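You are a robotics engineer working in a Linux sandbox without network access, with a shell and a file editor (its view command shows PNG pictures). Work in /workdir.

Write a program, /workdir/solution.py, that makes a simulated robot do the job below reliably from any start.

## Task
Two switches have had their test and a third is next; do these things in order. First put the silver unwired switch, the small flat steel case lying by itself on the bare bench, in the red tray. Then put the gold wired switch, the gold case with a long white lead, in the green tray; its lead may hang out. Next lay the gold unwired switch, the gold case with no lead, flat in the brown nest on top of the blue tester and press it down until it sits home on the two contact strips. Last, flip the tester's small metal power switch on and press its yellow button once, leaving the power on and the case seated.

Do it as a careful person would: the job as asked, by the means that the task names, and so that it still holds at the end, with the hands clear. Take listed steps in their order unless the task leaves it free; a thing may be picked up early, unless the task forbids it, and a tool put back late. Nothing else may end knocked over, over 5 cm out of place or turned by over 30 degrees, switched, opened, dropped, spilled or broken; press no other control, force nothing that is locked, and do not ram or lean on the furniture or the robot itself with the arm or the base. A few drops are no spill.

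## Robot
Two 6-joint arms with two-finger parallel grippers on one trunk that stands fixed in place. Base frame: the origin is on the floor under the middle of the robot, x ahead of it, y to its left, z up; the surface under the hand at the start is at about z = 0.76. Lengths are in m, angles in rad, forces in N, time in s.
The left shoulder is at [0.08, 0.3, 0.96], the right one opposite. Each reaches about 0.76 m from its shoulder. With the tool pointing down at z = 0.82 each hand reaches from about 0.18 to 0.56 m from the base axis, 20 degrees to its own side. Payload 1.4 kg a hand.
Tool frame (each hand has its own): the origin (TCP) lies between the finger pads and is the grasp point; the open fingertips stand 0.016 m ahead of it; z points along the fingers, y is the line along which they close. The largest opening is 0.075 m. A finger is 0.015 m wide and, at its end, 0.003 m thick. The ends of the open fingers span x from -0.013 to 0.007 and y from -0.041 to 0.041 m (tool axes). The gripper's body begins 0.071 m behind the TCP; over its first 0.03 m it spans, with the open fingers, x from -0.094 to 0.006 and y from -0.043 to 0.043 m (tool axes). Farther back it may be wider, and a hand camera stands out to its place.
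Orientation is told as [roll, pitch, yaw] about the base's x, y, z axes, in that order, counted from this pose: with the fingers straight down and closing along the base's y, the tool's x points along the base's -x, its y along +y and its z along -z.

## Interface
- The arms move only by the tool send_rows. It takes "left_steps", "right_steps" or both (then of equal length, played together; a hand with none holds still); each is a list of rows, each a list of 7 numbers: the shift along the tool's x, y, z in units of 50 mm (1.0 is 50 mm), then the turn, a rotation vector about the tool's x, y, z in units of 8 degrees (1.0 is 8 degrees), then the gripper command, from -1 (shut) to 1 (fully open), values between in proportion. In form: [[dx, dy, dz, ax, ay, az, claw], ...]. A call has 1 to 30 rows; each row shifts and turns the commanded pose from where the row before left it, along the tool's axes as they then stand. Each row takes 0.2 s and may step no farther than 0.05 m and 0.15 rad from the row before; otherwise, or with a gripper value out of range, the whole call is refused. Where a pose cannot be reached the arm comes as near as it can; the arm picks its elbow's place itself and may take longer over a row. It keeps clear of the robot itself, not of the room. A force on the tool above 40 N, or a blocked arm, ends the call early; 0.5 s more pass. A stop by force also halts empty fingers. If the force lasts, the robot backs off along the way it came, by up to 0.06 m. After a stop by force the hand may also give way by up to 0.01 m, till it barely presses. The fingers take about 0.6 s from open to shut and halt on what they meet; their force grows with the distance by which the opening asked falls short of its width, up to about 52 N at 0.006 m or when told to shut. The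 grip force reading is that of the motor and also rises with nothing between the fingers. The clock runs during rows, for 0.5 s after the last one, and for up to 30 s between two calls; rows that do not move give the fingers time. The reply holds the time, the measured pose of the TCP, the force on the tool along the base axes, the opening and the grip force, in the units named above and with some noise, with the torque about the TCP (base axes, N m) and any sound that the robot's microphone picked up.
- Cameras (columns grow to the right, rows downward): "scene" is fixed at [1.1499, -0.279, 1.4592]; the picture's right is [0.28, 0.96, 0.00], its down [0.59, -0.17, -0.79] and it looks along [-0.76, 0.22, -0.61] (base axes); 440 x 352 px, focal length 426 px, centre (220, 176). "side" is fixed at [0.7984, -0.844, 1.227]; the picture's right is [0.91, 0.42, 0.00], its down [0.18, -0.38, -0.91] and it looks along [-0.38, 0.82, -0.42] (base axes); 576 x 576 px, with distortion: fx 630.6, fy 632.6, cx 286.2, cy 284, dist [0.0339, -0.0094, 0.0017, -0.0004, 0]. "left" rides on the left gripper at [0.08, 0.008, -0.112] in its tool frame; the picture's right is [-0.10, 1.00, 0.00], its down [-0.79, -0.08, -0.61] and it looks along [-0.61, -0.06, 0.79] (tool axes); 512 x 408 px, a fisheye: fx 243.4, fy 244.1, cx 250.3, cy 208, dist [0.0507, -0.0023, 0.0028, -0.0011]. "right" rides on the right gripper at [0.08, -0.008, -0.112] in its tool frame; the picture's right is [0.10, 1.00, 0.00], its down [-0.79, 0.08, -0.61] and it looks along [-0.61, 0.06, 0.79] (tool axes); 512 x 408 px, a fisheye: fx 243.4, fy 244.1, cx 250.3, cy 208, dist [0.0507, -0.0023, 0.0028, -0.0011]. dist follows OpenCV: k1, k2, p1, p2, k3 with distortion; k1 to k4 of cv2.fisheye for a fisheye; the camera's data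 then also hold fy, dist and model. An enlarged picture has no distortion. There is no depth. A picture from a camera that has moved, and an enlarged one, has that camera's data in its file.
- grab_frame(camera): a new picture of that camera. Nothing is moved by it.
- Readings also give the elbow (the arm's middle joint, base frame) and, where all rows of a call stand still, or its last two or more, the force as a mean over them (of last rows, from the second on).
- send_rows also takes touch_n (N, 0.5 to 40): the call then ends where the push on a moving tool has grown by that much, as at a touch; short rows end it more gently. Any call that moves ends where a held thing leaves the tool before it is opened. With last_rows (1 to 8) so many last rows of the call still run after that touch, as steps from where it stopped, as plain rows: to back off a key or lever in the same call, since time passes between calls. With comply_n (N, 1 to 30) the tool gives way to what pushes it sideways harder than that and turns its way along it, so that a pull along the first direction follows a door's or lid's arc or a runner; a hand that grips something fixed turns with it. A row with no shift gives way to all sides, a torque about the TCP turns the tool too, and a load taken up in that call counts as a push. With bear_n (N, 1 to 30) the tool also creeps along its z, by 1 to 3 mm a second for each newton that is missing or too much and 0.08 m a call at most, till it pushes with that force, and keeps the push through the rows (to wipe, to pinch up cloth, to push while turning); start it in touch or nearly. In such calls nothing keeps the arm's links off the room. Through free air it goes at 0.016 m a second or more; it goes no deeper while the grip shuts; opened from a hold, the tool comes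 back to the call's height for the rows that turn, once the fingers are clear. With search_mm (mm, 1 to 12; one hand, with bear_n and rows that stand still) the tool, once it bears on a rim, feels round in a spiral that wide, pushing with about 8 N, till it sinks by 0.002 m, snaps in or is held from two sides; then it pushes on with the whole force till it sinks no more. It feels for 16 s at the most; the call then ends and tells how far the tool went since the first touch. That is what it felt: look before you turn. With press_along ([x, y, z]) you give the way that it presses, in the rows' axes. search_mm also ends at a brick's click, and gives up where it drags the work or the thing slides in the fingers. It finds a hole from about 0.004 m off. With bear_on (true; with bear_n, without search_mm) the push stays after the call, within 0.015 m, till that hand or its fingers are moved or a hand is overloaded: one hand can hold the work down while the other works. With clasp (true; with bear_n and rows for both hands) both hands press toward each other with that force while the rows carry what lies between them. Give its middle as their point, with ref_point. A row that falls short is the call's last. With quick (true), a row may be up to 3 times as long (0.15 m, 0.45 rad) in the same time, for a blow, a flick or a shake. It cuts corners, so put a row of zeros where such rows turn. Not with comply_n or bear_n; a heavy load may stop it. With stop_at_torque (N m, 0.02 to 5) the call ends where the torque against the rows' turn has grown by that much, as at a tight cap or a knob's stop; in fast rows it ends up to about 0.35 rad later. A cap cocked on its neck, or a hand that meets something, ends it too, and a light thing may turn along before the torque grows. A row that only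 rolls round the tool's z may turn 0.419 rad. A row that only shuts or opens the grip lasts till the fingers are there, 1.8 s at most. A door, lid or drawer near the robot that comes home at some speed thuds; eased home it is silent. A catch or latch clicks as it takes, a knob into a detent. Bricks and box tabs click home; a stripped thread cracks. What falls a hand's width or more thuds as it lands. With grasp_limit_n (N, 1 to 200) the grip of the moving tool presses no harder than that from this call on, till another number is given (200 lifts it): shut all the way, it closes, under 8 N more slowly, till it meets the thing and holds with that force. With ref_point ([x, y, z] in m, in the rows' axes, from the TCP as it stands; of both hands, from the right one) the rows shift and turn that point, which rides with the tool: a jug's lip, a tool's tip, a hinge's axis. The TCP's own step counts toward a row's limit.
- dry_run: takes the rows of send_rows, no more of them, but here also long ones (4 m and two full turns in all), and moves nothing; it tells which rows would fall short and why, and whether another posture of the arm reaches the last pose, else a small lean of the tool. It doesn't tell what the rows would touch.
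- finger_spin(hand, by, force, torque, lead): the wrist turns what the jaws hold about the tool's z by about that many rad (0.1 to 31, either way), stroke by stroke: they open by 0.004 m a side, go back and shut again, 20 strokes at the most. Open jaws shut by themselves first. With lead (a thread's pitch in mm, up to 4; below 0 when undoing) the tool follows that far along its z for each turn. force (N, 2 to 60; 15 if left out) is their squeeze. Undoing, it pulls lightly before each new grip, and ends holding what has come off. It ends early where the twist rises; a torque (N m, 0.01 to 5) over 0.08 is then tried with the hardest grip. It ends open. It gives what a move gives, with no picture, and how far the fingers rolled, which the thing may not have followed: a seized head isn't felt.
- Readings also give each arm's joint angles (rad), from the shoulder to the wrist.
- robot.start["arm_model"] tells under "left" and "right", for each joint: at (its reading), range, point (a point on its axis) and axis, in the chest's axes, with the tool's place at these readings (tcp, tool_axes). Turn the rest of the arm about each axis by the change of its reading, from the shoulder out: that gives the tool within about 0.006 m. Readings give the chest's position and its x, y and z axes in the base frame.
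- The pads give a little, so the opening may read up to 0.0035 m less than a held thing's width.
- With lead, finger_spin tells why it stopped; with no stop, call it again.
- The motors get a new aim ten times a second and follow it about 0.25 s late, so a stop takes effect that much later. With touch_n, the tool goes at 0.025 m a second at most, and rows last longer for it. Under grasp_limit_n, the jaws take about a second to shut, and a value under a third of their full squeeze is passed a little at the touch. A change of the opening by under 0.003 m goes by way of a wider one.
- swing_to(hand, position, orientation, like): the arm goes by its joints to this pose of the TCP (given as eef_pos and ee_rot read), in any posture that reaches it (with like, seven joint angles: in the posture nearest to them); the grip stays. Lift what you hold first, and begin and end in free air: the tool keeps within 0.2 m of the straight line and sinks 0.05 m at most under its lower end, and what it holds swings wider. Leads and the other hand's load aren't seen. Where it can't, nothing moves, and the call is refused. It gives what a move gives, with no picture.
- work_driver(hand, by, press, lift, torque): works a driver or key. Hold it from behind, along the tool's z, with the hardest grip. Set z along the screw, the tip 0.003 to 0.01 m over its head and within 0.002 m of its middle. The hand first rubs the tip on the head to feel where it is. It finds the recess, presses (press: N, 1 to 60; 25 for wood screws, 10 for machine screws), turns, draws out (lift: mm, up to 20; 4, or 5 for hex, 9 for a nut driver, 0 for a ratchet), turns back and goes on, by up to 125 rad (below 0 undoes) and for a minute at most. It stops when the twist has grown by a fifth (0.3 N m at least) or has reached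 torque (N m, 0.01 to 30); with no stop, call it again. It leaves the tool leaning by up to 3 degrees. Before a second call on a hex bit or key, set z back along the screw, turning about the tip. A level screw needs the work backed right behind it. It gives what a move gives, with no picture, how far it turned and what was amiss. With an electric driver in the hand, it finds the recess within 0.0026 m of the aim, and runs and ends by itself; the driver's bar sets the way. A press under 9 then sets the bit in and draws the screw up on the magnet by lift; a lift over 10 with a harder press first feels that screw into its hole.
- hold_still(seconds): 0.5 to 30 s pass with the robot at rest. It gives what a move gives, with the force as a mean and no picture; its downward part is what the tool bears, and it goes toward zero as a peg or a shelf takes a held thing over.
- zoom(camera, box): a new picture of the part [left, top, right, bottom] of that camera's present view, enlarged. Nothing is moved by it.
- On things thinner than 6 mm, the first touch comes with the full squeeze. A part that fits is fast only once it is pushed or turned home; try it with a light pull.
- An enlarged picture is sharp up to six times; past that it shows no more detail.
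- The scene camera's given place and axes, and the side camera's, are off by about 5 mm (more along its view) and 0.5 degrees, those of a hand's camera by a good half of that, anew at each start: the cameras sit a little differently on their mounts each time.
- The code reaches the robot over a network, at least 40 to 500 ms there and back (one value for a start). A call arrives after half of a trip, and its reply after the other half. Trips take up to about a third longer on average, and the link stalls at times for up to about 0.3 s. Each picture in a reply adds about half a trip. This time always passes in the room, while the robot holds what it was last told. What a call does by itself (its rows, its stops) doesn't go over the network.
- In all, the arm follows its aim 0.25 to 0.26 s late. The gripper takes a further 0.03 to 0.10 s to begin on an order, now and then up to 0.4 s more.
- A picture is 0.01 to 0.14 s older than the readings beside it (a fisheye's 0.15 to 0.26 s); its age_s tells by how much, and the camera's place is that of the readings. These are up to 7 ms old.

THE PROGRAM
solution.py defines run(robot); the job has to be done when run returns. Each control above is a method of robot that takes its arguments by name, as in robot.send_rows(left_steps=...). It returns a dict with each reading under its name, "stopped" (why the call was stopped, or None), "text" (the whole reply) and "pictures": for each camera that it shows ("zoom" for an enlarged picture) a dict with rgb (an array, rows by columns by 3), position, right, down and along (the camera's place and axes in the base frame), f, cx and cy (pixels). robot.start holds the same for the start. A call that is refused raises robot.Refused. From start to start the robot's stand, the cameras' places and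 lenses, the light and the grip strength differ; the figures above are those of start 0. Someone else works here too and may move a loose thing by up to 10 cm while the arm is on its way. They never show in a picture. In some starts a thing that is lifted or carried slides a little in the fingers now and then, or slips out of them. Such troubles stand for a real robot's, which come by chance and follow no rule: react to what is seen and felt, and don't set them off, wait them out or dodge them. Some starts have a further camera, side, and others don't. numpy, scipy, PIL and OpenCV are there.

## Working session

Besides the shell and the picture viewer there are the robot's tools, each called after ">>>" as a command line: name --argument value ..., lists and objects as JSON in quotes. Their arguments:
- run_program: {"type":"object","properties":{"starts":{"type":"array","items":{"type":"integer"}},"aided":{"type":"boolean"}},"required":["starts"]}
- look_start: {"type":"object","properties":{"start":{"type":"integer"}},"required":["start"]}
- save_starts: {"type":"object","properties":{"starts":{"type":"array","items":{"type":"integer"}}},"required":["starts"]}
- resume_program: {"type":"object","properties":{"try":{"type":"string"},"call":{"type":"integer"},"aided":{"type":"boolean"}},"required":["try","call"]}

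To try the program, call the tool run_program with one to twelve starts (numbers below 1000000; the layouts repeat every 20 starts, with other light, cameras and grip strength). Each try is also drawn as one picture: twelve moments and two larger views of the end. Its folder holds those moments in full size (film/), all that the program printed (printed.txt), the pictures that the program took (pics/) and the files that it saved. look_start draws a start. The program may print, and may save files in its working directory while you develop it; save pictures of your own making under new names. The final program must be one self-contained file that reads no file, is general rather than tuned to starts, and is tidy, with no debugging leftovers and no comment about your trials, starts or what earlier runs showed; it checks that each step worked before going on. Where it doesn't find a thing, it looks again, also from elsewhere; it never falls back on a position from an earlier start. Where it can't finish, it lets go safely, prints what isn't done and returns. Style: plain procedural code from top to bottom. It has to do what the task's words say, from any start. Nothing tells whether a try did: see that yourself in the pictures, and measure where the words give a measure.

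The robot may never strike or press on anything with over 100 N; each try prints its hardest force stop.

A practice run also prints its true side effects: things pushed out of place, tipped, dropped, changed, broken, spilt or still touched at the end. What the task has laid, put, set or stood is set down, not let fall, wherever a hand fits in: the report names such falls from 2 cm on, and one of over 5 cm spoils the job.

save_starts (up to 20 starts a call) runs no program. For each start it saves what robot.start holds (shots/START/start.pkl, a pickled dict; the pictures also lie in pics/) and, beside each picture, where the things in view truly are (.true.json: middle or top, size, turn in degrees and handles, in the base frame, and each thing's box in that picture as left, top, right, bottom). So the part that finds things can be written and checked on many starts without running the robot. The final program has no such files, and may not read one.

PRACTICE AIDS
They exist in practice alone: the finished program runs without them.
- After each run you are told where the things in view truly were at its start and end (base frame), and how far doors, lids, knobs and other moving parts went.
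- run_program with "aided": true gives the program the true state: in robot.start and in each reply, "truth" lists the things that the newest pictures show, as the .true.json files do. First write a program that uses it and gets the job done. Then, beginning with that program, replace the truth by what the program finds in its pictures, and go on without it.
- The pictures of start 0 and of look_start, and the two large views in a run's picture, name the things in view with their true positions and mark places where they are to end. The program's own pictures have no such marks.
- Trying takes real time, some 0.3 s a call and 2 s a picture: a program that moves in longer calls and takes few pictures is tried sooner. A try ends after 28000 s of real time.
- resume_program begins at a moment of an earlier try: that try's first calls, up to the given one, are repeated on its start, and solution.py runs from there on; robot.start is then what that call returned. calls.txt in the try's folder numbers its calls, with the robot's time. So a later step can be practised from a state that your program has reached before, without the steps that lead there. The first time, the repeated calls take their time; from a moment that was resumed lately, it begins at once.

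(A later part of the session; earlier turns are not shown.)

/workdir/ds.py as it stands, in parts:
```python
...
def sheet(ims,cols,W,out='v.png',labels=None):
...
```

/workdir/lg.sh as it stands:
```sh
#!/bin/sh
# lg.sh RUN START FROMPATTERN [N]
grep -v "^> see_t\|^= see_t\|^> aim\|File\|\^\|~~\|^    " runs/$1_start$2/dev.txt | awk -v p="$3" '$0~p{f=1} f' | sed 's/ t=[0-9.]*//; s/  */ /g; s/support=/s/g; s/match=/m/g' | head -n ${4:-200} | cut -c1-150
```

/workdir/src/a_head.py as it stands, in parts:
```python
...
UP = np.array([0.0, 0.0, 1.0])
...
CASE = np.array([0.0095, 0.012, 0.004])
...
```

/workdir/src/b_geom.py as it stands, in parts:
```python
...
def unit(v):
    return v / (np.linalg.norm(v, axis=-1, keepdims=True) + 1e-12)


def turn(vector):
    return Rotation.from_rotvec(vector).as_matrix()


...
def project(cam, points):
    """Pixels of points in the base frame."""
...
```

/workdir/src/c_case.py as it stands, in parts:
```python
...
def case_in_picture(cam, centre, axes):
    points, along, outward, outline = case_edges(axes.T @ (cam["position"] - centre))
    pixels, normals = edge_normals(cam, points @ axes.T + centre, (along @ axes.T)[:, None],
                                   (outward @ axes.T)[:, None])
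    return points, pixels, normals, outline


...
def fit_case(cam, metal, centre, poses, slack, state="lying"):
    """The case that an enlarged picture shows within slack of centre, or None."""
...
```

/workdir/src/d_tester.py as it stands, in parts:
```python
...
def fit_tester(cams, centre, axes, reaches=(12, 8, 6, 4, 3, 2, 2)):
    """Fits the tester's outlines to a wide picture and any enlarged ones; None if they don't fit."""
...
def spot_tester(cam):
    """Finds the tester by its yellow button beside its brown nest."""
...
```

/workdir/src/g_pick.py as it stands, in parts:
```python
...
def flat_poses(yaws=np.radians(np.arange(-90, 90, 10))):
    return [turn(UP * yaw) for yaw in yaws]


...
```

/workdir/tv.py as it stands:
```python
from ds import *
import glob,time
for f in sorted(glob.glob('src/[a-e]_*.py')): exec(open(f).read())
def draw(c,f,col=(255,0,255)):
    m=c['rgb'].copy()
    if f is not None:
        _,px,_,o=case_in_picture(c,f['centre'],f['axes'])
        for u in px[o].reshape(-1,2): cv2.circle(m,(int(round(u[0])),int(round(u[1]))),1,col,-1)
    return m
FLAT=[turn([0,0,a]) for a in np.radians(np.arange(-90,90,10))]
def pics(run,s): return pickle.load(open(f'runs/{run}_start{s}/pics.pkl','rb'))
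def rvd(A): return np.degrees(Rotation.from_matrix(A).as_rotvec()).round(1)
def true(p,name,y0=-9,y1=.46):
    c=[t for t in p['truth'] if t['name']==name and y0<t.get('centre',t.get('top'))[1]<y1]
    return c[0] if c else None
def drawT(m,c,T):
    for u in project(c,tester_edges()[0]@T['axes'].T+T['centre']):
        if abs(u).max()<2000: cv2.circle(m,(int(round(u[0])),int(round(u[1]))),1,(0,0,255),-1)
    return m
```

>>> run_program --starts '[6,10,12,15,17,18,19,0]' --aided true

```text
start 6: the program ran to its end; ended at 303 s after 233 calls; force stops 0; side effects: none; picture: runs/012_start6/film.png
truly, at the start (base frame, m): unwired switch middle [0.55, -0.23, 0.764], turned -90.0 degrees; red parts tray top [0.43, -0.15, 0.763], turned -90.0 degrees; wired switch middle [0.57, -0.34, 0.764], turned -90.0 degrees; green parts tray top [0.43, -0.4, 0.763], turned -90.0 degrees; unwired switch middle [0.51, 0.23, 0.764], turned -90.0 degrees; tester nest top [0.65, 0.232, 0.83], turned -90.0 degrees; tester power switch middle [0.643, 0.107, 0.839], turned to -18.0 degrees (shut -18.0, open 18.0); test button middle [0.647, 0.16, 0.827], slid to -0.0 (shut 0.0, open 0.004); parts tray middle [0.43, -0.4, 0.78], turned -90.0 degrees; parts tray middle [0.43, -0.15, 0.78], turned -90.0 degrees; wired switch middle [0.464, 0.549, 0.843], turned -47.0 degrees; cooling fan switch middle [0.66, -0.186, 0.852], turned to -18.0 degrees (shut -18.0, open 18.0); steel case middle [0.417, 0.581, 0.764], turned -110.0 degrees; switch lead middle [0.699, -0.241, 0.812]; wired switch middle [0.477, 0.6, 0.805], turned -159.0 degrees; heat dial middle [0.664, -0.131, 0.845], turned to 0.0 degrees (shut 0.0, open 180.0)
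truly, at the end (base frame, m): unwired switch middle [0.428, -0.147, 0.768], turned -88.0 degrees; red parts tray top [0.43, -0.15, 0.763], turned -90.0 degrees; wired switch middle [0.418, -0.402, 0.77], turned -93.0 degrees; green parts tray top [0.431, -0.4, 0.763], turned -90.0 degrees; unwired switch middle [0.651, 0.233, 0.834], turned -91.0 degrees; tester nest top [0.65, 0.232, 0.83], turned -90.0 degrees; tester power switch middle [0.651, 0.107, 0.839], turned to 18.0 degrees (shut -18.0, open 18.0); test button middle [0.647, 0.16, 0.827], slid to -0.0 (shut 0.0, open 0.004); switch lead middle [0.556, -0.31, 0.822]; parts tray middle [0.431, -0.4, 0.78], turned -90.0 degrees; parts tray middle [0.43, -0.15, 0.78], turned -90.0 degrees; wired switch middle [0.464, 0.549, 0.843], turned -47.0 degrees; cooling fan switch middle [0.66, -0.186, 0.852], turned to -18.0 degrees (shut -18.0, open 18.0); heat dial middle [0.664, -0.131, 0.845], turned to 0.0 degrees (shut 0.0, open 180.0); wired switch middle [0.477, 0.6, 0.805], turned -159.0 degrees; switch bunch middle [0.623, 0.53, 0.789], turned -90.0 degrees
truly, parts that move: tester power switch turns from -18 (shut) to 18 (open) degrees: -18 at the start, -18 to 18 on the way, 18 at the end; test button slides from 0 (shut) to 4 (open) mm: -0 at the start, -0 to 4 on the way, -0 at the end; cooling fan switch turns from -18 (shut) to 18 (open) degrees: -18 at the start, -18 to -18 on the way, -18 at the end; heat dial turns from 0 (shut) to 180 (open) degrees: 0 at the start, 0 to 0 on the way, 0 at the end

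start 10: the program ran to its end; ended at 311 s after 226 calls; force stops 0; side effects: none; picture: runs/012_start10/film.png
truly, at the start (base frame, m): unwired switch middle [0.55, -0.13, 0.764], turned -90.0 degrees; red parts tray top [0.43, -0.05, 0.763], turned -90.0 degrees; wired switch middle [0.57, -0.24, 0.764], turned -90.0 degrees; green parts tray top [0.43, -0.3, 0.763], turned -90.0 degrees; unwired switch middle [0.51, 0.33, 0.764], turned -90.0 degrees; tester nest top [0.65, 0.332, 0.83], turned -90.0 degrees; tester power switch middle [0.643, 0.207, 0.839], turned to -18.0 degrees (shut -18.0, open 18.0); test button middle [0.647, 0.26, 0.827], slid to -0.0 (shut 0.0, open 0.004); parts tray middle [0.43, -0.3, 0.78], turned -90.0 degrees; parts tray middle [0.43, -0.05, 0.78], turned -90.0 degrees; cooling fan switch middle [0.66, -0.086, 0.852], turned to -18.0 degrees (shut -18.0, open 18.0); switch lead middle [0.699, -0.141, 0.812]; wired switch middle [0.464, 0.649, 0.843], turned -47.0 degrees; heat dial middle [0.664, -0.031, 0.845], turned to 0.0 degrees (shut 0.0, open 180.0); switch bunch middle [0.623, 0.63, 0.789], turned -90.0 degrees; switch bunch middle [0.686, 0.582, 0.805], turned -90.0 degrees
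truly, at the end (base frame, m): unwired switch middle [0.429, -0.053, 0.768], turned -91.0 degrees; red parts tray top [0.432, -0.055, 0.763], turned -90.0 degrees; wired switch middle [0.419, -0.298, 0.77], turned -95.0 degrees; green parts tray top [0.435, -0.297, 0.763], turned -90.0 degrees; unwired switch middle [0.653, 0.333, 0.834], turned -90.0 degrees; tester nest top [0.65, 0.332, 0.83], turned -90.0 degrees; tester power switch middle [0.651, 0.207, 0.839], turned to 18.0 degrees (shut -18.0, open 18.0); test button middle [0.647, 0.26, 0.827], slid to -0.0 (shut 0.0, open 0.004); parts tray middle [0.435, -0.297, 0.78], turned -90.0 degrees; switch lead middle [0.559, -0.208, 0.821]; parts tray middle [0.432, -0.055, 0.78], turned -90.0 degrees; cooling fan switch middle [0.66, -0.086, 0.852], turned to -18.0 degrees (shut -18.0, open 18.0); wired switch middle [0.464, 0.649, 0.843], turned -47.0 degrees; heat dial middle [0.664, -0.031, 0.845], turned to 0.0 degrees (shut 0.0, open 180.0); switch bunch middle [0.623, 0.63, 0.789], turned -90.0 degrees; switch bunch middle [0.686, 0.582, 0.805], turned -90.0 degrees
truly, parts that move: tester power switch turns from -18 (shut) to 18 (open) degrees: -18 at the start, -18 to 18 on the way, 18 at the end; test button slides from 0 (shut) to 4 (open) mm: -0 at the start, -0 to 4 on the way, -0 at the end; cooling fan switch turns from -18 (shut) to 18 (open) degrees: -18 at the start, -18 to -18 on the way, -18 at the end; heat dial turns from 0 (shut) to 180 (open) degrees: 0 at the start, 0 to 0 on the way, 0 at the end

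start 12: the program ran to its end; ended at 294 s after 237 calls; force stops 0; side effects: none; picture: runs/012_start12/film.png
truly, at the start (base frame, m): unwired switch middle [0.55, -0.23, 0.764], turned -90.0 degrees; red parts tray top [0.43, -0.15, 0.763], turned -90.0 degrees; wired switch middle [0.57, -0.34, 0.764], turned -90.0 degrees; green parts tray top [0.43, -0.4, 0.763], turned -90.0 degrees; unwired switch middle [0.51, 0.23, 0.764], turned -90.0 degrees; tester nest top [0.65, 0.232, 0.83], turned -90.0 degrees; tester power switch middle [0.643, 0.107, 0.839], turned to -18.0 degrees (shut -18.0, open 18.0); test button middle [0.647, 0.16, 0.827], slid to -0.0 (shut 0.0, open 0.004); parts tray middle [0.43, -0.4, 0.78], turned -90.0 degrees; parts tray middle [0.43, -0.15, 0.78], turned -90.0 degrees; wired switch middle [0.464, 0.549, 0.843], turned -47.0 degrees; cooling fan switch middle [0.66, -0.186, 0.852], turned to -18.0 degrees (shut -18.0, open 18.0); steel case middle [0.417, 0.581, 0.764], turned -110.0 degrees; switch lead middle [0.699, -0.241, 0.812]; heat dial middle [0.664, -0.131, 0.845], turned to 0.0 degrees (shut 0.0, open 180.0); wired switch middle [0.477, 0.6, 0.805], turned -159.0 degrees
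truly, at the end (base frame, m): unwired switch middle [0.428, -0.148, 0.768], turned -86.0 degrees; red parts tray top [0.432, -0.146, 0.763], turned -90.0 degrees; wired switch middle [0.419, -0.404, 0.77], turned -93.0 degrees; green parts tray top [0.432, -0.4, 0.763], turned -90.0 degrees; unwired switch middle [0.651, 0.232, 0.834], turned -91.0 degrees; tester nest top [0.65, 0.232, 0.83], turned -90.0 degrees; tester power switch middle [0.651, 0.107, 0.839], turned to 18.0 degrees (shut -18.0, open 18.0); test button middle [0.647, 0.16, 0.827], slid to -0.0 (shut 0.0, open 0.004); switch lead middle [0.556, -0.311, 0.822]; parts tray middle [0.432, -0.4, 0.78], turned -90.0 degrees; parts tray middle [0.432, -0.146, 0.78], turned -90.0 degrees; wired switch middle [0.464, 0.549, 0.843], turned -47.0 degrees; cooling fan switch middle [0.66, -0.186, 0.852], turned to -18.0 degrees (shut -18.0, open 18.0); heat dial middle [0.664, -0.131, 0.845], turned to 0.0 degrees (shut 0.0, open 180.0); wired switch middle [0.477, 0.6, 0.805], turned -159.0 degrees; switch bunch middle [0.623, 0.53, 0.789], turned -90.0 degrees
truly, parts that move: tester power switch turns from -18 (shut) to 18 (open) degrees: -18 at the start, -18 to 18 on the way, 18 at the end; test button slides from 0 (shut) to 4 (open) mm: -0 at the start, -0 to 4 on the way, -0 at the end; cooling fan switch turns from -18 (shut) to 18 (open) degrees: -18 at the start, -18 to -18 on the way, -18 at the end; heat dial turns from 0 (shut) to 180 (open) degrees: 0 at the start, 0 to 0 on the way, 0 at the end

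start 15: the program ran to its end; ended at 302 s after 260 calls; force stops 0; side effects: none; picture: runs/012_start15/film.png
truly, at the start (base frame, m): unwired switch middle [0.55, -0.23, 0.764], turned -90.0 degrees; red parts tray top [0.43, -0.15, 0.763], turned -90.0 degrees; wired switch middle [0.57, -0.34, 0.764], turned -90.0 degrees; green parts tray top [0.43, -0.4, 0.763], turned -90.0 degrees; unwired switch middle [0.51, 0.23, 0.764], turned -90.0 degrees; tester nest top [0.65, 0.232, 0.83], turned -90.0 degrees; tester power switch middle [0.643, 0.107, 0.839], turned to -18.0 degrees (shut -18.0, open 18.0); test button middle [0.647, 0.16, 0.827], slid to -0.0 (shut 0.0, open 0.004); parts tray middle [0.43, -0.4, 0.78], turned -90.0 degrees; parts tray middle [0.43, -0.15, 0.78], turned -90.0 degrees; wired switch middle [0.464, 0.549, 0.843], turned -47.0 degrees; cooling fan switch middle [0.66, -0.186, 0.852], turned to -18.0 degrees (shut -18.0, open 18.0); steel case middle [0.417, 0.581, 0.764], turned -110.0 degrees; switch lead middle [0.699, -0.241, 0.812]; heat dial middle [0.664, -0.131, 0.845], turned to 0.0 degrees (shut 0.0, open 180.0); wired switch middle [0.477, 0.6, 0.805], turned -159.0 degrees
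truly, at the end (base frame, m): unwired switch middle [0.427, -0.149, 0.768], turned -90.0 degrees; red parts tray top [0.43, -0.148, 0.763], turned -90.0 degrees; wired switch middle [0.421, -0.397, 0.77], turned -94.0 degrees; green parts tray top [0.434, -0.395, 0.763], turned -90.0 degrees; unwired switch middle [0.649, 0.233, 0.834], turned -89.0 degrees; tester nest top [0.65, 0.232, 0.83], turned -90.0 degrees; tester power switch middle [0.651, 0.107, 0.839], turned to 18.0 degrees (shut -18.0, open 18.0); test button middle [0.647, 0.16, 0.827], slid to -0.0 (shut 0.0, open 0.004); parts tray middle [0.434, -0.395, 0.78], turned -90.0 degrees; switch lead middle [0.56, -0.307, 0.822]; parts tray middle [0.43, -0.148, 0.78], turned -90.0 degrees; wired switch middle [0.464, 0.549, 0.843], turned -47.0 degrees; cooling fan switch middle [0.66, -0.186, 0.852], turned to -18.0 degrees (shut -18.0, open 18.0); heat dial middle [0.664, -0.131, 0.845], turned to 0.0 degrees (shut 0.0, open 180.0); switch bunch middle [0.623, 0.53, 0.789], turned -90.0 degrees; white sleeve bunch middle [0.625, 0.558, 0.822], turned -87.0 degrees
truly, parts that move: tester power switch turns from -18 (shut) to 18 (open) degrees: -18 at the start, -18 to 18 on the way, 18 at the end; test button slides from 0 (shut) to 4 (open) mm: -0 at the start, -0 to 4 on the way, -0 at the end; cooling fan switch turns from -18 (shut) to 18 (open) degrees: -18 at the start, -18 to -18 on the way, -18 at the end; heat dial turns from 0 (shut) to 180 (open) degrees: 0 at the start, 0 to 0 on the way, 0 at the end

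start 17: the program ran to its end; ended at 318 s after 231 calls; force stops 0; side effects: none; picture: runs/012_start17/film.png
truly, at the start (base frame, m): unwired switch middle [0.55, -0.18, 0.764], turned -90.0 degrees; red parts tray top [0.43, -0.1, 0.763], turned -90.0 degrees; wired switch middle [0.57, -0.29, 0.764], turned -90.0 degrees; green parts tray top [0.43, -0.35, 0.763], turned -90.0 degrees; unwired switch middle [0.51, 0.28, 0.764], turned -90.0 degrees; tester nest top [0.65, 0.282, 0.83], turned -90.0 degrees; tester power switch middle [0.643, 0.157, 0.839], turned to -18.0 degrees (shut -18.0, open 18.0); test button middle [0.647, 0.21, 0.827], slid to -0.0 (shut 0.0, open 0.004); parts tray middle [0.43, -0.35, 0.78], turned -90.0 degrees; parts tray middle [0.43, -0.1, 0.78], turned -90.0 degrees; wired switch middle [0.464, 0.599, 0.843], turned -47.0 degrees; cooling fan switch middle [0.66, -0.136, 0.852], turned to -18.0 degrees (shut -18.0, open 18.0); switch lead middle [0.699, -0.191, 0.812]; heat dial middle [0.664, -0.081, 0.845], turned to 0.0 degrees (shut 0.0, open 180.0); steel case middle [0.417, 0.631, 0.764], turned -110.0 degrees; switch bunch middle [0.623, 0.58, 0.789], turned -90.0 degrees
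truly, at the end (base frame, m): unwired switch middle [0.426, -0.097, 0.768], turned -92.0 degrees; red parts tray top [0.43, -0.1, 0.763], turned -90.0 degrees; wired switch middle [0.415, -0.349, 0.77], turned -96.0 degrees; green parts tray top [0.434, -0.346, 0.763], turned -90.0 degrees; unwired switch middle [0.65, 0.283, 0.834], turned -90.0 degrees; tester nest top [0.65, 0.282, 0.83], turned -90.0 degrees; tester power switch middle [0.651, 0.157, 0.839], turned to 18.0 degrees (shut -18.0, open 18.0); test button middle [0.647, 0.21, 0.827], slid to -0.0 (shut 0.0, open 0.004); parts tray middle [0.434, -0.346, 0.78], turned -90.0 degrees; switch lead middle [0.556, -0.262, 0.82]; parts tray middle [0.43, -0.1, 0.78], turned -90.0 degrees; cooling fan switch middle [0.66, -0.136, 0.852], turned to -18.0 degrees (shut -18.0, open 18.0); wired switch middle [0.464, 0.599, 0.843], turned -47.0 degrees; heat dial middle [0.664, -0.081, 0.845], turned to 0.0 degrees (shut 0.0, open 180.0); switch bunch middle [0.623, 0.58, 0.789], turned -90.0 degrees; switch bunch middle [0.686, 0.532, 0.805], turned -90.0 degrees
truly, parts that move: tester power switch turns from -18 (shut) to 18 (open) degrees: -18 at the start, -18 to 18 on the way, 18 at the end; test button slides from 0 (shut) to 4 (open) mm: -0 at the start, -0 to 4 on the way, -0 at the end; cooling fan switch turns from -18 (shut) to 18 (open) degrees: -18 at the start, -18 to -18 on the way, -18 at the end; heat dial turns from 0 (shut) to 180 (open) degrees: 0 at the start, 0 to 0 on the way, 0 at the end

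start 18: the program ran to its end; ended at 301 s after 235 calls; force stops 0; side effects: none; picture: runs/012_start18/film.png
truly, at the start (base frame, m): unwired switch middle [0.55, -0.23, 0.764], turned -90.0 degrees; red parts tray top [0.43, -0.15, 0.763], turned -90.0 degrees; wired switch middle [0.57, -0.34, 0.764], turned -90.0 degrees; green parts tray top [0.43, -0.4, 0.763], turned -90.0 degrees; unwired switch middle [0.51, 0.23, 0.764], turned -90.0 degrees; tester nest top [0.65, 0.232, 0.83], turned -90.0 degrees; tester power switch middle [0.643, 0.107, 0.839], turned to -18.0 degrees (shut -18.0, open 18.0); test button middle [0.647, 0.16, 0.827], slid to -0.0 (shut 0.0, open 0.004); parts tray middle [0.43, -0.4, 0.78], turned -90.0 degrees; parts tray middle [0.43, -0.15, 0.78], turned -90.0 degrees; wired switch middle [0.464, 0.549, 0.843], turned -47.0 degrees; cooling fan switch middle [0.66, -0.186, 0.852], turned to -18.0 degrees (shut -18.0, open 18.0); steel case middle [0.417, 0.581, 0.764], turned -110.0 degrees; switch lead middle [0.699, -0.241, 0.812]; wired switch middle [0.477, 0.6, 0.805], turned -159.0 degrees; heat dial middle [0.664, -0.131, 0.845], turned to 0.0 degrees (shut 0.0, open 180.0)
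truly, at the end (base frame, m): unwired switch middle [0.43, -0.147, 0.768], turned -89.0 degrees; red parts tray top [0.433, -0.149, 0.763], turned -90.0 degrees; wired switch middle [0.417, -0.403, 0.77], turned -94.0 degrees; green parts tray top [0.434, -0.401, 0.763], turned -89.0 degrees; unwired switch middle [0.652, 0.234, 0.834], turned -89.0 degrees; tester nest top [0.65, 0.232, 0.83], turned -90.0 degrees; tester power switch middle [0.651, 0.107, 0.839], turned to 18.0 degrees (shut -18.0, open 18.0); test button middle [0.647, 0.16, 0.827], slid to -0.0 (shut 0.0, open 0.004); switch lead middle [0.556, -0.313, 0.821]; parts tray middle [0.434, -0.401, 0.78], turned -89.0 degrees; parts tray middle [0.433, -0.149, 0.78], turned -90.0 degrees; wired switch middle [0.464, 0.549, 0.843], turned -47.0 degrees; cooling fan switch middle [0.66, -0.186, 0.852], turned to -18.0 degrees (shut -18.0, open 18.0); heat dial middle [0.664, -0.131, 0.845], turned to 0.0 degrees (shut 0.0, open 180.0); wired switch middle [0.477, 0.6, 0.805], turned -159.0 degrees; switch bunch middle [0.623, 0.53, 0.789], turned -90.0 degrees
truly, parts that move: tester power switch turns from -18 (shut) to 18 (open) degrees: -18 at the start, -18 to 18 on the way, 18 at the end; test button slides from 0 (shut) to 4 (open) mm: -0 at the start, -0 to 4 on the way, -0 at the end; cooling fan switch turns from -18 (shut) to 18 (open) degrees: -18 at the start, -18 to -18 on the way, -18 at the end; heat dial turns from 0 (shut) to 180 (open) degrees: 0 at the start, 0 to 0 on the way, 0 at the end

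start 19: the program ran to its end; ended at 278 s after 229 calls; force stops 0; side effects: none; picture: runs/012_start19/film.png
truly, at the start (base frame, m): unwired switch middle [0.55, -0.13, 0.764], turned -90.0 degrees; red parts tray top [0.43, -0.05, 0.763], turned -90.0 degrees; wired switch middle [0.57, -0.24, 0.764], turned -90.0 degrees; green parts tray top [0.43, -0.3, 0.763], turned -90.0 degrees; unwired switch middle [0.51, 0.33, 0.764], turned -90.0 degrees; tester nest top [0.65, 0.332, 0.83], turned -90.0 degrees; tester power switch middle [0.643, 0.207, 0.839], turned to -18.0 degrees (shut -18.0, open 18.0); test button middle [0.647, 0.26, 0.827], slid to -0.0 (shut 0.0, open 0.004); parts tray middle [0.43, -0.3, 0.78], turned -90.0 degrees; parts tray middle [0.43, -0.05, 0.78], turned -90.0 degrees; cooling fan switch middle [0.66, -0.086, 0.852], turned to -18.0 degrees (shut -18.0, open 18.0); switch lead middle [0.699, -0.141, 0.812]; wired switch middle [0.464, 0.649, 0.843], turned -47.0 degrees; heat dial middle [0.664, -0.031, 0.845], turned to 0.0 degrees (shut 0.0, open 180.0); switch bunch middle [0.623, 0.63, 0.789], turned -90.0 degrees; switch bunch middle [0.686, 0.582, 0.805], turned -90.0 degrees
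truly, at the end (base frame, m): unwired switch middle [0.428, -0.049, 0.768], turned -88.0 degrees; red parts tray top [0.431, -0.051, 0.763], turned -90.0 degrees; wired switch middle [0.419, -0.303, 0.77], turned -92.0 degrees; green parts tray top [0.434, -0.3, 0.763], turned -90.0 degrees; unwired switch middle [0.653, 0.332, 0.834], turned -90.0 degrees; tester nest top [0.65, 0.332, 0.83], turned -90.0 degrees; tester power switch middle [0.651, 0.207, 0.839], turned to 18.0 degrees (shut -18.0, open 18.0); test button middle [0.647, 0.26, 0.827], slid to -0.0 (shut 0.0, open 0.004); parts tray middle [0.434, -0.3, 0.78], turned -90.0 degrees; switch lead middle [0.558, -0.21, 0.822]; parts tray middle [0.431, -0.051, 0.78], turned -90.0 degrees; cooling fan switch middle [0.66, -0.086, 0.852], turned to -18.0 degrees (shut -18.0, open 18.0); wired switch middle [0.464, 0.649, 0.843], turned -47.0 degrees; heat dial middle [0.664, -0.031, 0.845], turned to 0.0 degrees (shut 0.0, open 180.0); switch bunch middle [0.623, 0.63, 0.789], turned -90.0 degrees; switch bunch middle [0.686, 0.582, 0.805], turned -90.0 degrees
truly, parts that move: tester power switch turns from -18 (shut) to 18 (open) degrees: -18 at the start, -18 to 18 on the way, 18 at the end; test button slides from 0 (shut) to 4 (open) mm: -0 at the start, -0 to 4 on the way, -0 at the end; cooling fan switch turns from -18 (shut) to 18 (open) degrees: -18 at the start, -18 to -18 on the way, -18 at the end; heat dial turns from 0 (shut) to 180 (open) degrees: 0 at the start, 0 to 0 on the way, 0 at the end

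start 0: the program ran to its end; ended at 351 s after 280 calls; force stops 0; side effects: none; picture: runs/012_start0/film.png
truly, at the start (base frame, m): unwired switch middle [0.55, -0.23, 0.764], turned -90.0 degrees; red parts tray top [0.43, -0.15, 0.763], turned -90.0 degrees; wired switch middle [0.57, -0.34, 0.764], turned -90.0 degrees; green parts tray top [0.43, -0.4, 0.763], turned -90.0 degrees; unwired switch middle [0.51, 0.23, 0.764], turned -90.0 degrees; tester nest top [0.65, 0.232, 0.83], turned -90.0 degrees; tester power switch middle [0.643, 0.107, 0.839], turned to -18.0 degrees (shut -18.0, open 18.0); test button middle [0.647, 0.16, 0.827], slid to -0.0 (shut 0.0, open 0.004); parts tray middle [0.43, -0.4, 0.78], turned -90.0 degrees; parts tray middle [0.43, -0.15, 0.78], turned -90.0 degrees; wired switch middle [0.464, 0.549, 0.843], turned -47.0 degrees; cooling fan switch middle [0.66, -0.186, 0.852], turned to -18.0 degrees (shut -18.0, open 18.0); steel case middle [0.417, 0.581, 0.764], turned -110.0 degrees; switch lead middle [0.699, -0.241, 0.812]; heat dial middle [0.664, -0.131, 0.845], turned to 0.0 degrees (shut 0.0, open 180.0); wired switch middle [0.477, 0.6, 0.805], turned -159.0 degrees
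truly, at the end (base frame, m): unwired switch middle [0.427, -0.149, 0.768], turned -92.0 degrees; red parts tray top [0.43, -0.151, 0.763], turned -90.0 degrees; wired switch middle [0.417, -0.401, 0.77], turned -96.0 degrees; green parts tray top [0.433, -0.398, 0.763], turned -90.0 degrees; unwired switch middle [0.651, 0.232, 0.834], turned -91.0 degrees; tester nest top [0.65, 0.232, 0.83], turned -90.0 degrees; tester power switch middle [0.643, 0.107, 0.839], turned to -18.0 degrees (shut -18.0, open 18.0); test button middle [0.647, 0.16, 0.827], slid to -0.0 (shut 0.0, open 0.004); parts tray middle [0.433, -0.398, 0.78], turned -90.0 degrees; switch lead middle [0.557, -0.314, 0.821]; parts tray middle [0.43, -0.151, 0.78], turned -90.0 degrees; wired switch middle [0.464, 0.549, 0.843], turned -47.0 degrees; cooling fan switch middle [0.66, -0.186, 0.852], turned to -18.0 degrees (shut -18.0, open 18.0); heat dial middle [0.664, -0.131, 0.845], turned to 0.0 degrees (shut 0.0, open 180.0); wired switch middle [0.477, 0.6, 0.805], turned -159.0 degrees; switch bunch middle [0.623, 0.53, 0.789], turned -90.0 degrees
truly, parts that move: tester power switch turns from -18 (shut) to 18 (open) degrees: -18 at the start, -18 to -18 on the way, -18 at the end; test button slides from 0 (shut) to 4 (open) mm: -0 at the start, -0 to -0 on the way, -0 at the end; cooling fan switch turns from -18 (shut) to 18 (open) degrees: -18 at the start, -18 to -18 on the way, -18 at the end; heat dial turns from 0 (shut) to 180 (open) degrees: 0 at the start, 0 to 0 on the way, 0 at the end
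seat_in_nest: the case does not sit home
seat_in_nest: the place is out of reach
seat_in_nest: the place is out of reach
seat_in_nest: the case is no longer where it was
seat_in_nest: the place is out of reach
seat_in_nest: the fingers came down beside the case
Not done: gold unwired switch seated in the nest; power switch on; yellow button pressed
```

```bash
cd /workdir && grep -H "^= see_in_nest" runs/012_*/dev.txt | sed 's/runs.012_//; s/.dev.txt:= see_in_nest//; s/  */ /g'; ./lg.sh 012 0 "> see_in_nest" 36 | grep -v " l p="; python3 - <<'E'
from tv import *
ims=[];L=[]
for s in (6,10,12,15,17,18,19):
    ims.append(cv2.rotate(pics('012',s)[-1]['cam']['rgb'],cv2.ROTATE_180));L.append(s)
sheet(ims,4,300,labels=L)
E
```

```text
start0 [<[651.4 231.2 846.3] [ 0.7 -3.6 1.4] support=0.85 match=0.84> True]
start0 [<[651.4 230.1 847. ] [ 0.6 -5. 1.5] support=0.91 match=0.85> False]
start10 [<[653.1 331.3 850.1] [ 1.2 -5.2 2.4] support=0.82 match=0.88> False]
start10 [<[652.1 330.4 850.3] [ 0.6 -2.3 1.6] support=0.86 match=0.88> True]
start12 [<[651.2 237. 839.3] [ 0.5 -3.5 1. ] support=0.76 match=0.91> True]
start12 [<[652.1 234.3 838.9] [ 1.4 -3.4 2.2] support=0.79 match=0.87> True]
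start15 [<[647.5 231.8 837.8] [ 0. -2.4 1.6] support=0.89 match=0.88> True]
start15 [<[648.4 233. 837.5] [-0.3 -2.2 1.5] support=0.88 match=0.85> True]
start17 [<[649.1 283.3 844.2] [-3.6 -4. -4.1] support=0.85 match=0.89> False]
start17 [<[649.7 282.9 844.5] [ 0.2 -3.9 1.2] support=0.91 match=0.85> True]
start18 [<[650.9 233.1 840.1] [-2.6 -4.1 -1.4] support=0.80 match=0.89> False]
start18 [<[651.8 232.9 840.4] [ 0.1 -2.1 2.5] support=0.88 match=0.87> True]
start19 [<[652.8 331.4 839.1] [ 1.1 -5.5 0.9] support=0.85 match=0.88> False]
start19 [<[653.5 332.3 838.7] [ 0.4 -2.5 0.2] support=0.88 match=0.89> True]
start6 [<[650.7 235. 836.4] [ 1. -3.6 1.2] support=0.88 match=0.89> True]
start6 [<[651.6 233.3 836.5] [ 1. -3.5 1.4] support=0.83 match=0.86> True]
> see_in_nest
 154 zoom #41 unw[651, 232, 834] y-91 t0
 155 grab_frame #42 unw[651, 232, 834] y-91 t0
= fit_case <[651.4 231.2 846.3] [ 0.7 -3.6 1.4] s0.85 m0.84>
= see_in_nest [<[651.4 231.2 846.3] [ 0.7 -3.6 1.4] s0.85 m0.84> True]
> press_on [0.9 0.2 8. ] 10
> come_down_on [2.4 0.2 8. ] R[ 0.6 -41.3 1.6] 0
 157 grab_frame #43 unw[651, 232, 834] y-91 t0
> press left 10
= press 8.1700
= press_on 8.1700
> see_in_nest
 174 zoom #44 unw[651, 232, 834] y-91 t0
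 175 grab_frame #45 unw[651, 232, 834] y-91 t0
= fit_case <[651.4 230.1 847. ] [ 0.6 -5. 1.5] s0.91 m0.85>
= see_in_nest [<[651.4 230.1 847. ] [ 0.6 -5. 1.5] s0.91 m0.85> False]
! seat_in_nest the case does not sit home
> back_off left
> seat_in_nest
```

View /workdir/v.png

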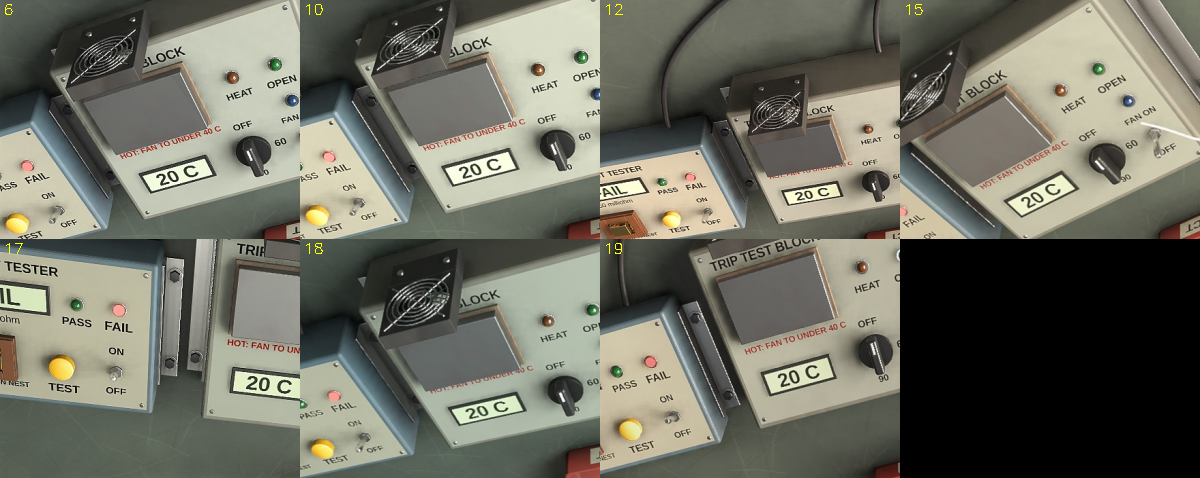

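```bash
cd /workdir && cat > t11.py <<'E'
from tv import *
import sys,re
def nest_views(run,s):
    P=pics(run,s); txt=open(f'runs/{run}_start{s}/dev.txt').read()
    for m in re.finditer(r'> see_in_nest\n +\d+ zoom #(\d+)',txt):
        i=int(m.group(1)); close,wide=P[i]['cam'],P[i+1]['cam']
        T=spot_tester(wide); T=fit_tester([wide,close],T['centre'],T['axes'])
        yield s,i,close,wide,T,P[i]
if __name__=='__main__':
    ims=[];L=[]
    for s in (0,10,17,18):
        for s,i,close,wide,T,p in nest_views('012',s):
            poses=[T['axes']@a for a in flat_poses((-.3,-.15,0,.15,.3))] if 'flat_poses' in globals() else [T['axes']@turn(UP*a) for a in (-.3,-.15,0,.15,.3)]
            f=fit_case(close,'gold',T['centre']+T['axes']@(CASE[2]*UP),poses,.012,'sunk')
            tc=[t for t in p['truth'] if t['name']=='unwired switch' and t['centre'][1]>.1][0]; tn=true(p,'tester nest')
            off=np.array(tc['centre'])-tn['top']
            print(s,i,(T['axes'].T@(f['centre']-T['centre'])*1000).round(1),rvd(T['axes'].T@f['axes']),'true',(off*1000).round(),tc['yaw'],'elev',np.degrees(np.arcsin(-unit(T['centre']-close['position'])[2])).round())
            m=close['rgb'].copy()
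            _,px,_,o=case_in_picture(close,f['centre'],f['axes'])
            for u in px.reshape(-1,2): cv2.circle(m,(int(round(u[0])),int(round(u[1]))),1,(255,0,255),-1)
            c=project(close,T['centre']).astype(int); h=150
            ims.append(m[max(c[1]-h-10,0):c[1]+h-50,max(c[0]-h,0):c[0]+h]);L.append(f'{s}:{i}')
    sheet([cv2.resize(m,(450,390)) for m in ims[:6]],3,450,labels=L)
E
python3 t11.py
```

```text
0 41 [0.9 0.2 4. ] [ 0.5 -3.3 -0.2] true [1. 0. 4.] -91.0 elev 35.0
0 44 [1.1 0.1 4. ] [ 0.4 -4.9 -0. ] true [1. 0. 4.] -91.0 elev 34.0
10 39 [2.4 0.4 4. ] [ 1.1 -4.7  1.3] true [2. 0. 4.] -90.0 elev 35.0
10 42 [1.8 0.6 4. ] [ 0.5 -2.   0.5] true [3. 1. 4.] -90.0 elev 34.0
17 41 [-1.2  0.7  4. ] [-3.8 -3.8 -5.6] true [-1.  1.  4.] -90.0 elev 36.0
17 44 [-0.4  0.6  4. ] [ 0.  -3.7 -0.3] true [0. 1. 4.] -90.0 elev 35.0
18 41 [-0.4  2.3  4. ] [-2.8 -3.4 -3.4] true [0. 2. 4.] -89.0 elev 37.0
18 44 [0.6 1.8 4. ] [-0.  -1.8  0.7] true [2. 2. 4.] -89.0 elev 34.0
```

View /workdir/v.png

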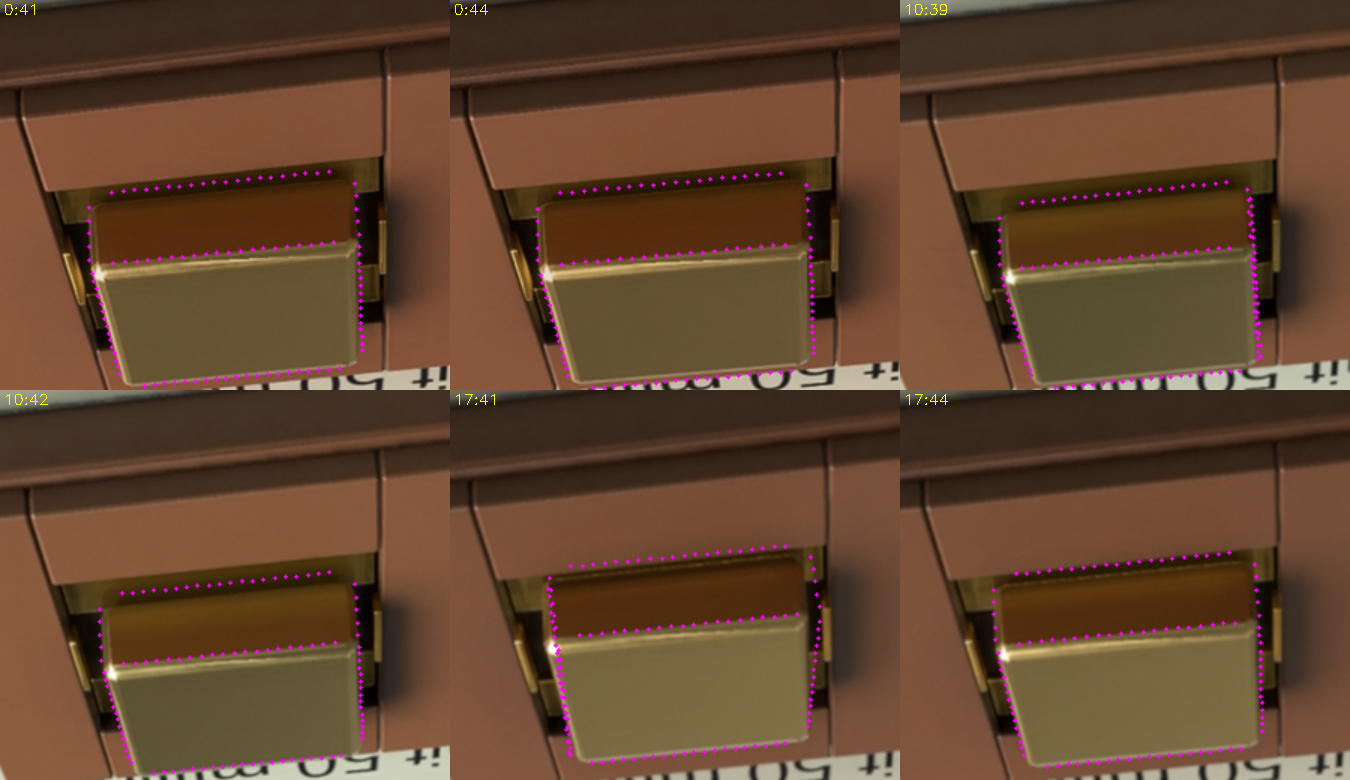

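```bash
cd /workdir && cat > ev.py <<'E'
# ev.py RUN : per start, the calls per step, the troubles, and where the cases were just before the picks
import sys,glob,re
for d in sorted(glob.glob(f'runs/{sys.argv[1]}_start*'),key=lambda d:int(d.split('start')[1])):
    txt=open(d+'/dev.txt').read(); out=[]
    for m in re.finditer(r'> pick (\w+) (\w+) <\[ *(\S+) +(\S+) +(\S+?) *\] \[ *(\S+) +(\S+) +(\S+?) *\]',txt):
        out.append(f"{m[2][0]}({float(m[3]):.0f},{float(m[4]):.0f},{float(m[5]):.0f},y{float(m[8]):.0f})")
    print(d.split('start')[1],*out,'aims',txt.count('> aim_at_nest'),'hov',txt.count('> come_down_on'),'press',re.findall(r'= press (\S+?)0*\n',txt),'oor',txt.count('out of reach'),'heard',re.findall(r'heard: (\w+)',txt),sorted(set(re.findall(r'\n! \w+ (.*)',txt))))
E
python3 ev.py 012; grep -h "unw\|wir" runs/012_start15/dev.txt | grep -o "unw.*" | uniq | head -30
```

```text
0 s(565,-228,767,y5) g(584,-334,756,y4) g(517,227,763,y-2) g(709,205,777,y-16) g(725,177,755,y15) g(705,222,800,y-4) g(706,225,793,y-87) g(657,238,840,y3) aims 3 hov 1 press ['8.17'] oor 9 heard [] ['the case does not sit home', 'the case is no longer where it was', 'the fingers came down beside the case', 'the place is out of reach']
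6 s(563,-232,764,y-1) g(577,-345,756,y-0) g(516,230,759,y-0) aims 3 hov 3 press ['8.79', '4.75'] oor 0 heard ['click', 'click'] []
10 s(555,-136,759,y1) g(572,-238,761,y0) g(514,324,773,y-0) aims 3 hov 3 press ['7.3', '4.58'] oor 0 heard ['click', 'click'] []
12 s(567,-222,772,y0) g(576,-341,764,y1) g(511,228,767,y-3) aims 3 hov 3 press ['9.4', '3.87'] oor 0 heard ['click', 'click'] []
15 s(564,-234,756,y1) g(581,-338,755,y3) g(514,232,756,y2) aims 6 hov 3 press ['9.54', '4.18'] oor 0 heard ['click', 'click'] []
17 s(557,-175,761,y-8) g(579,-286,757,y2) g(517,278,766,y-2) aims 3 hov 3 press ['9.72', '5.12'] oor 0 heard ['click', 'click'] []
18 s(564,-228,766,y1) g(576,-344,758,y0) g(516,226,761,y-3) aims 3 hov 3 press ['9.04', '4.71'] oor 0 heard ['click', 'click'] []
19 s(557,-129,772,y-3) g(579,-242,757,y-1) g(513,330,764,y0) aims 3 hov 3 press ['10.49', '6.08'] oor 0 heard ['click', 'click'] []
unw[510, 230, 764] y-90 t0
unw[550, -230, 764] y-90 t0 wir[570, -340, 764] y-90 t0
unw[434, -158, 830] y-91 t2 wir[570, -340, 764] y-90 t0
unw[427, -149, 768] y-90 t0 wir[570, -340, 764] y-90 t0
unw[427, -149, 768] y-90 t0 wir[421, -401, 833] y-91 t1
unw[427, -149, 768] y-90 t0 wir[421, -397, 770] y-94 t16
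unw[510, 230, 764] y-90 t0
unw[636, 236, 869] y-90 t1
unw[644, 235, 862] y-90 t6
unw[646, 233, 854] y-90 t7
unw[646, 232, 878] y-90 t5
unw[648, 233, 865] y-90 t4
unw[647, 234, 855] y-90 t4
unw[648, 233, 834] y-89 t0
unw[649, 233, 834] y-89 t0
unw[649, 233, 834] y-89 t0 switch=18.0
unw[427, -149, 768] y-90 t0 wir[421, -397, 770] y-94 t16 switch=18.0
```

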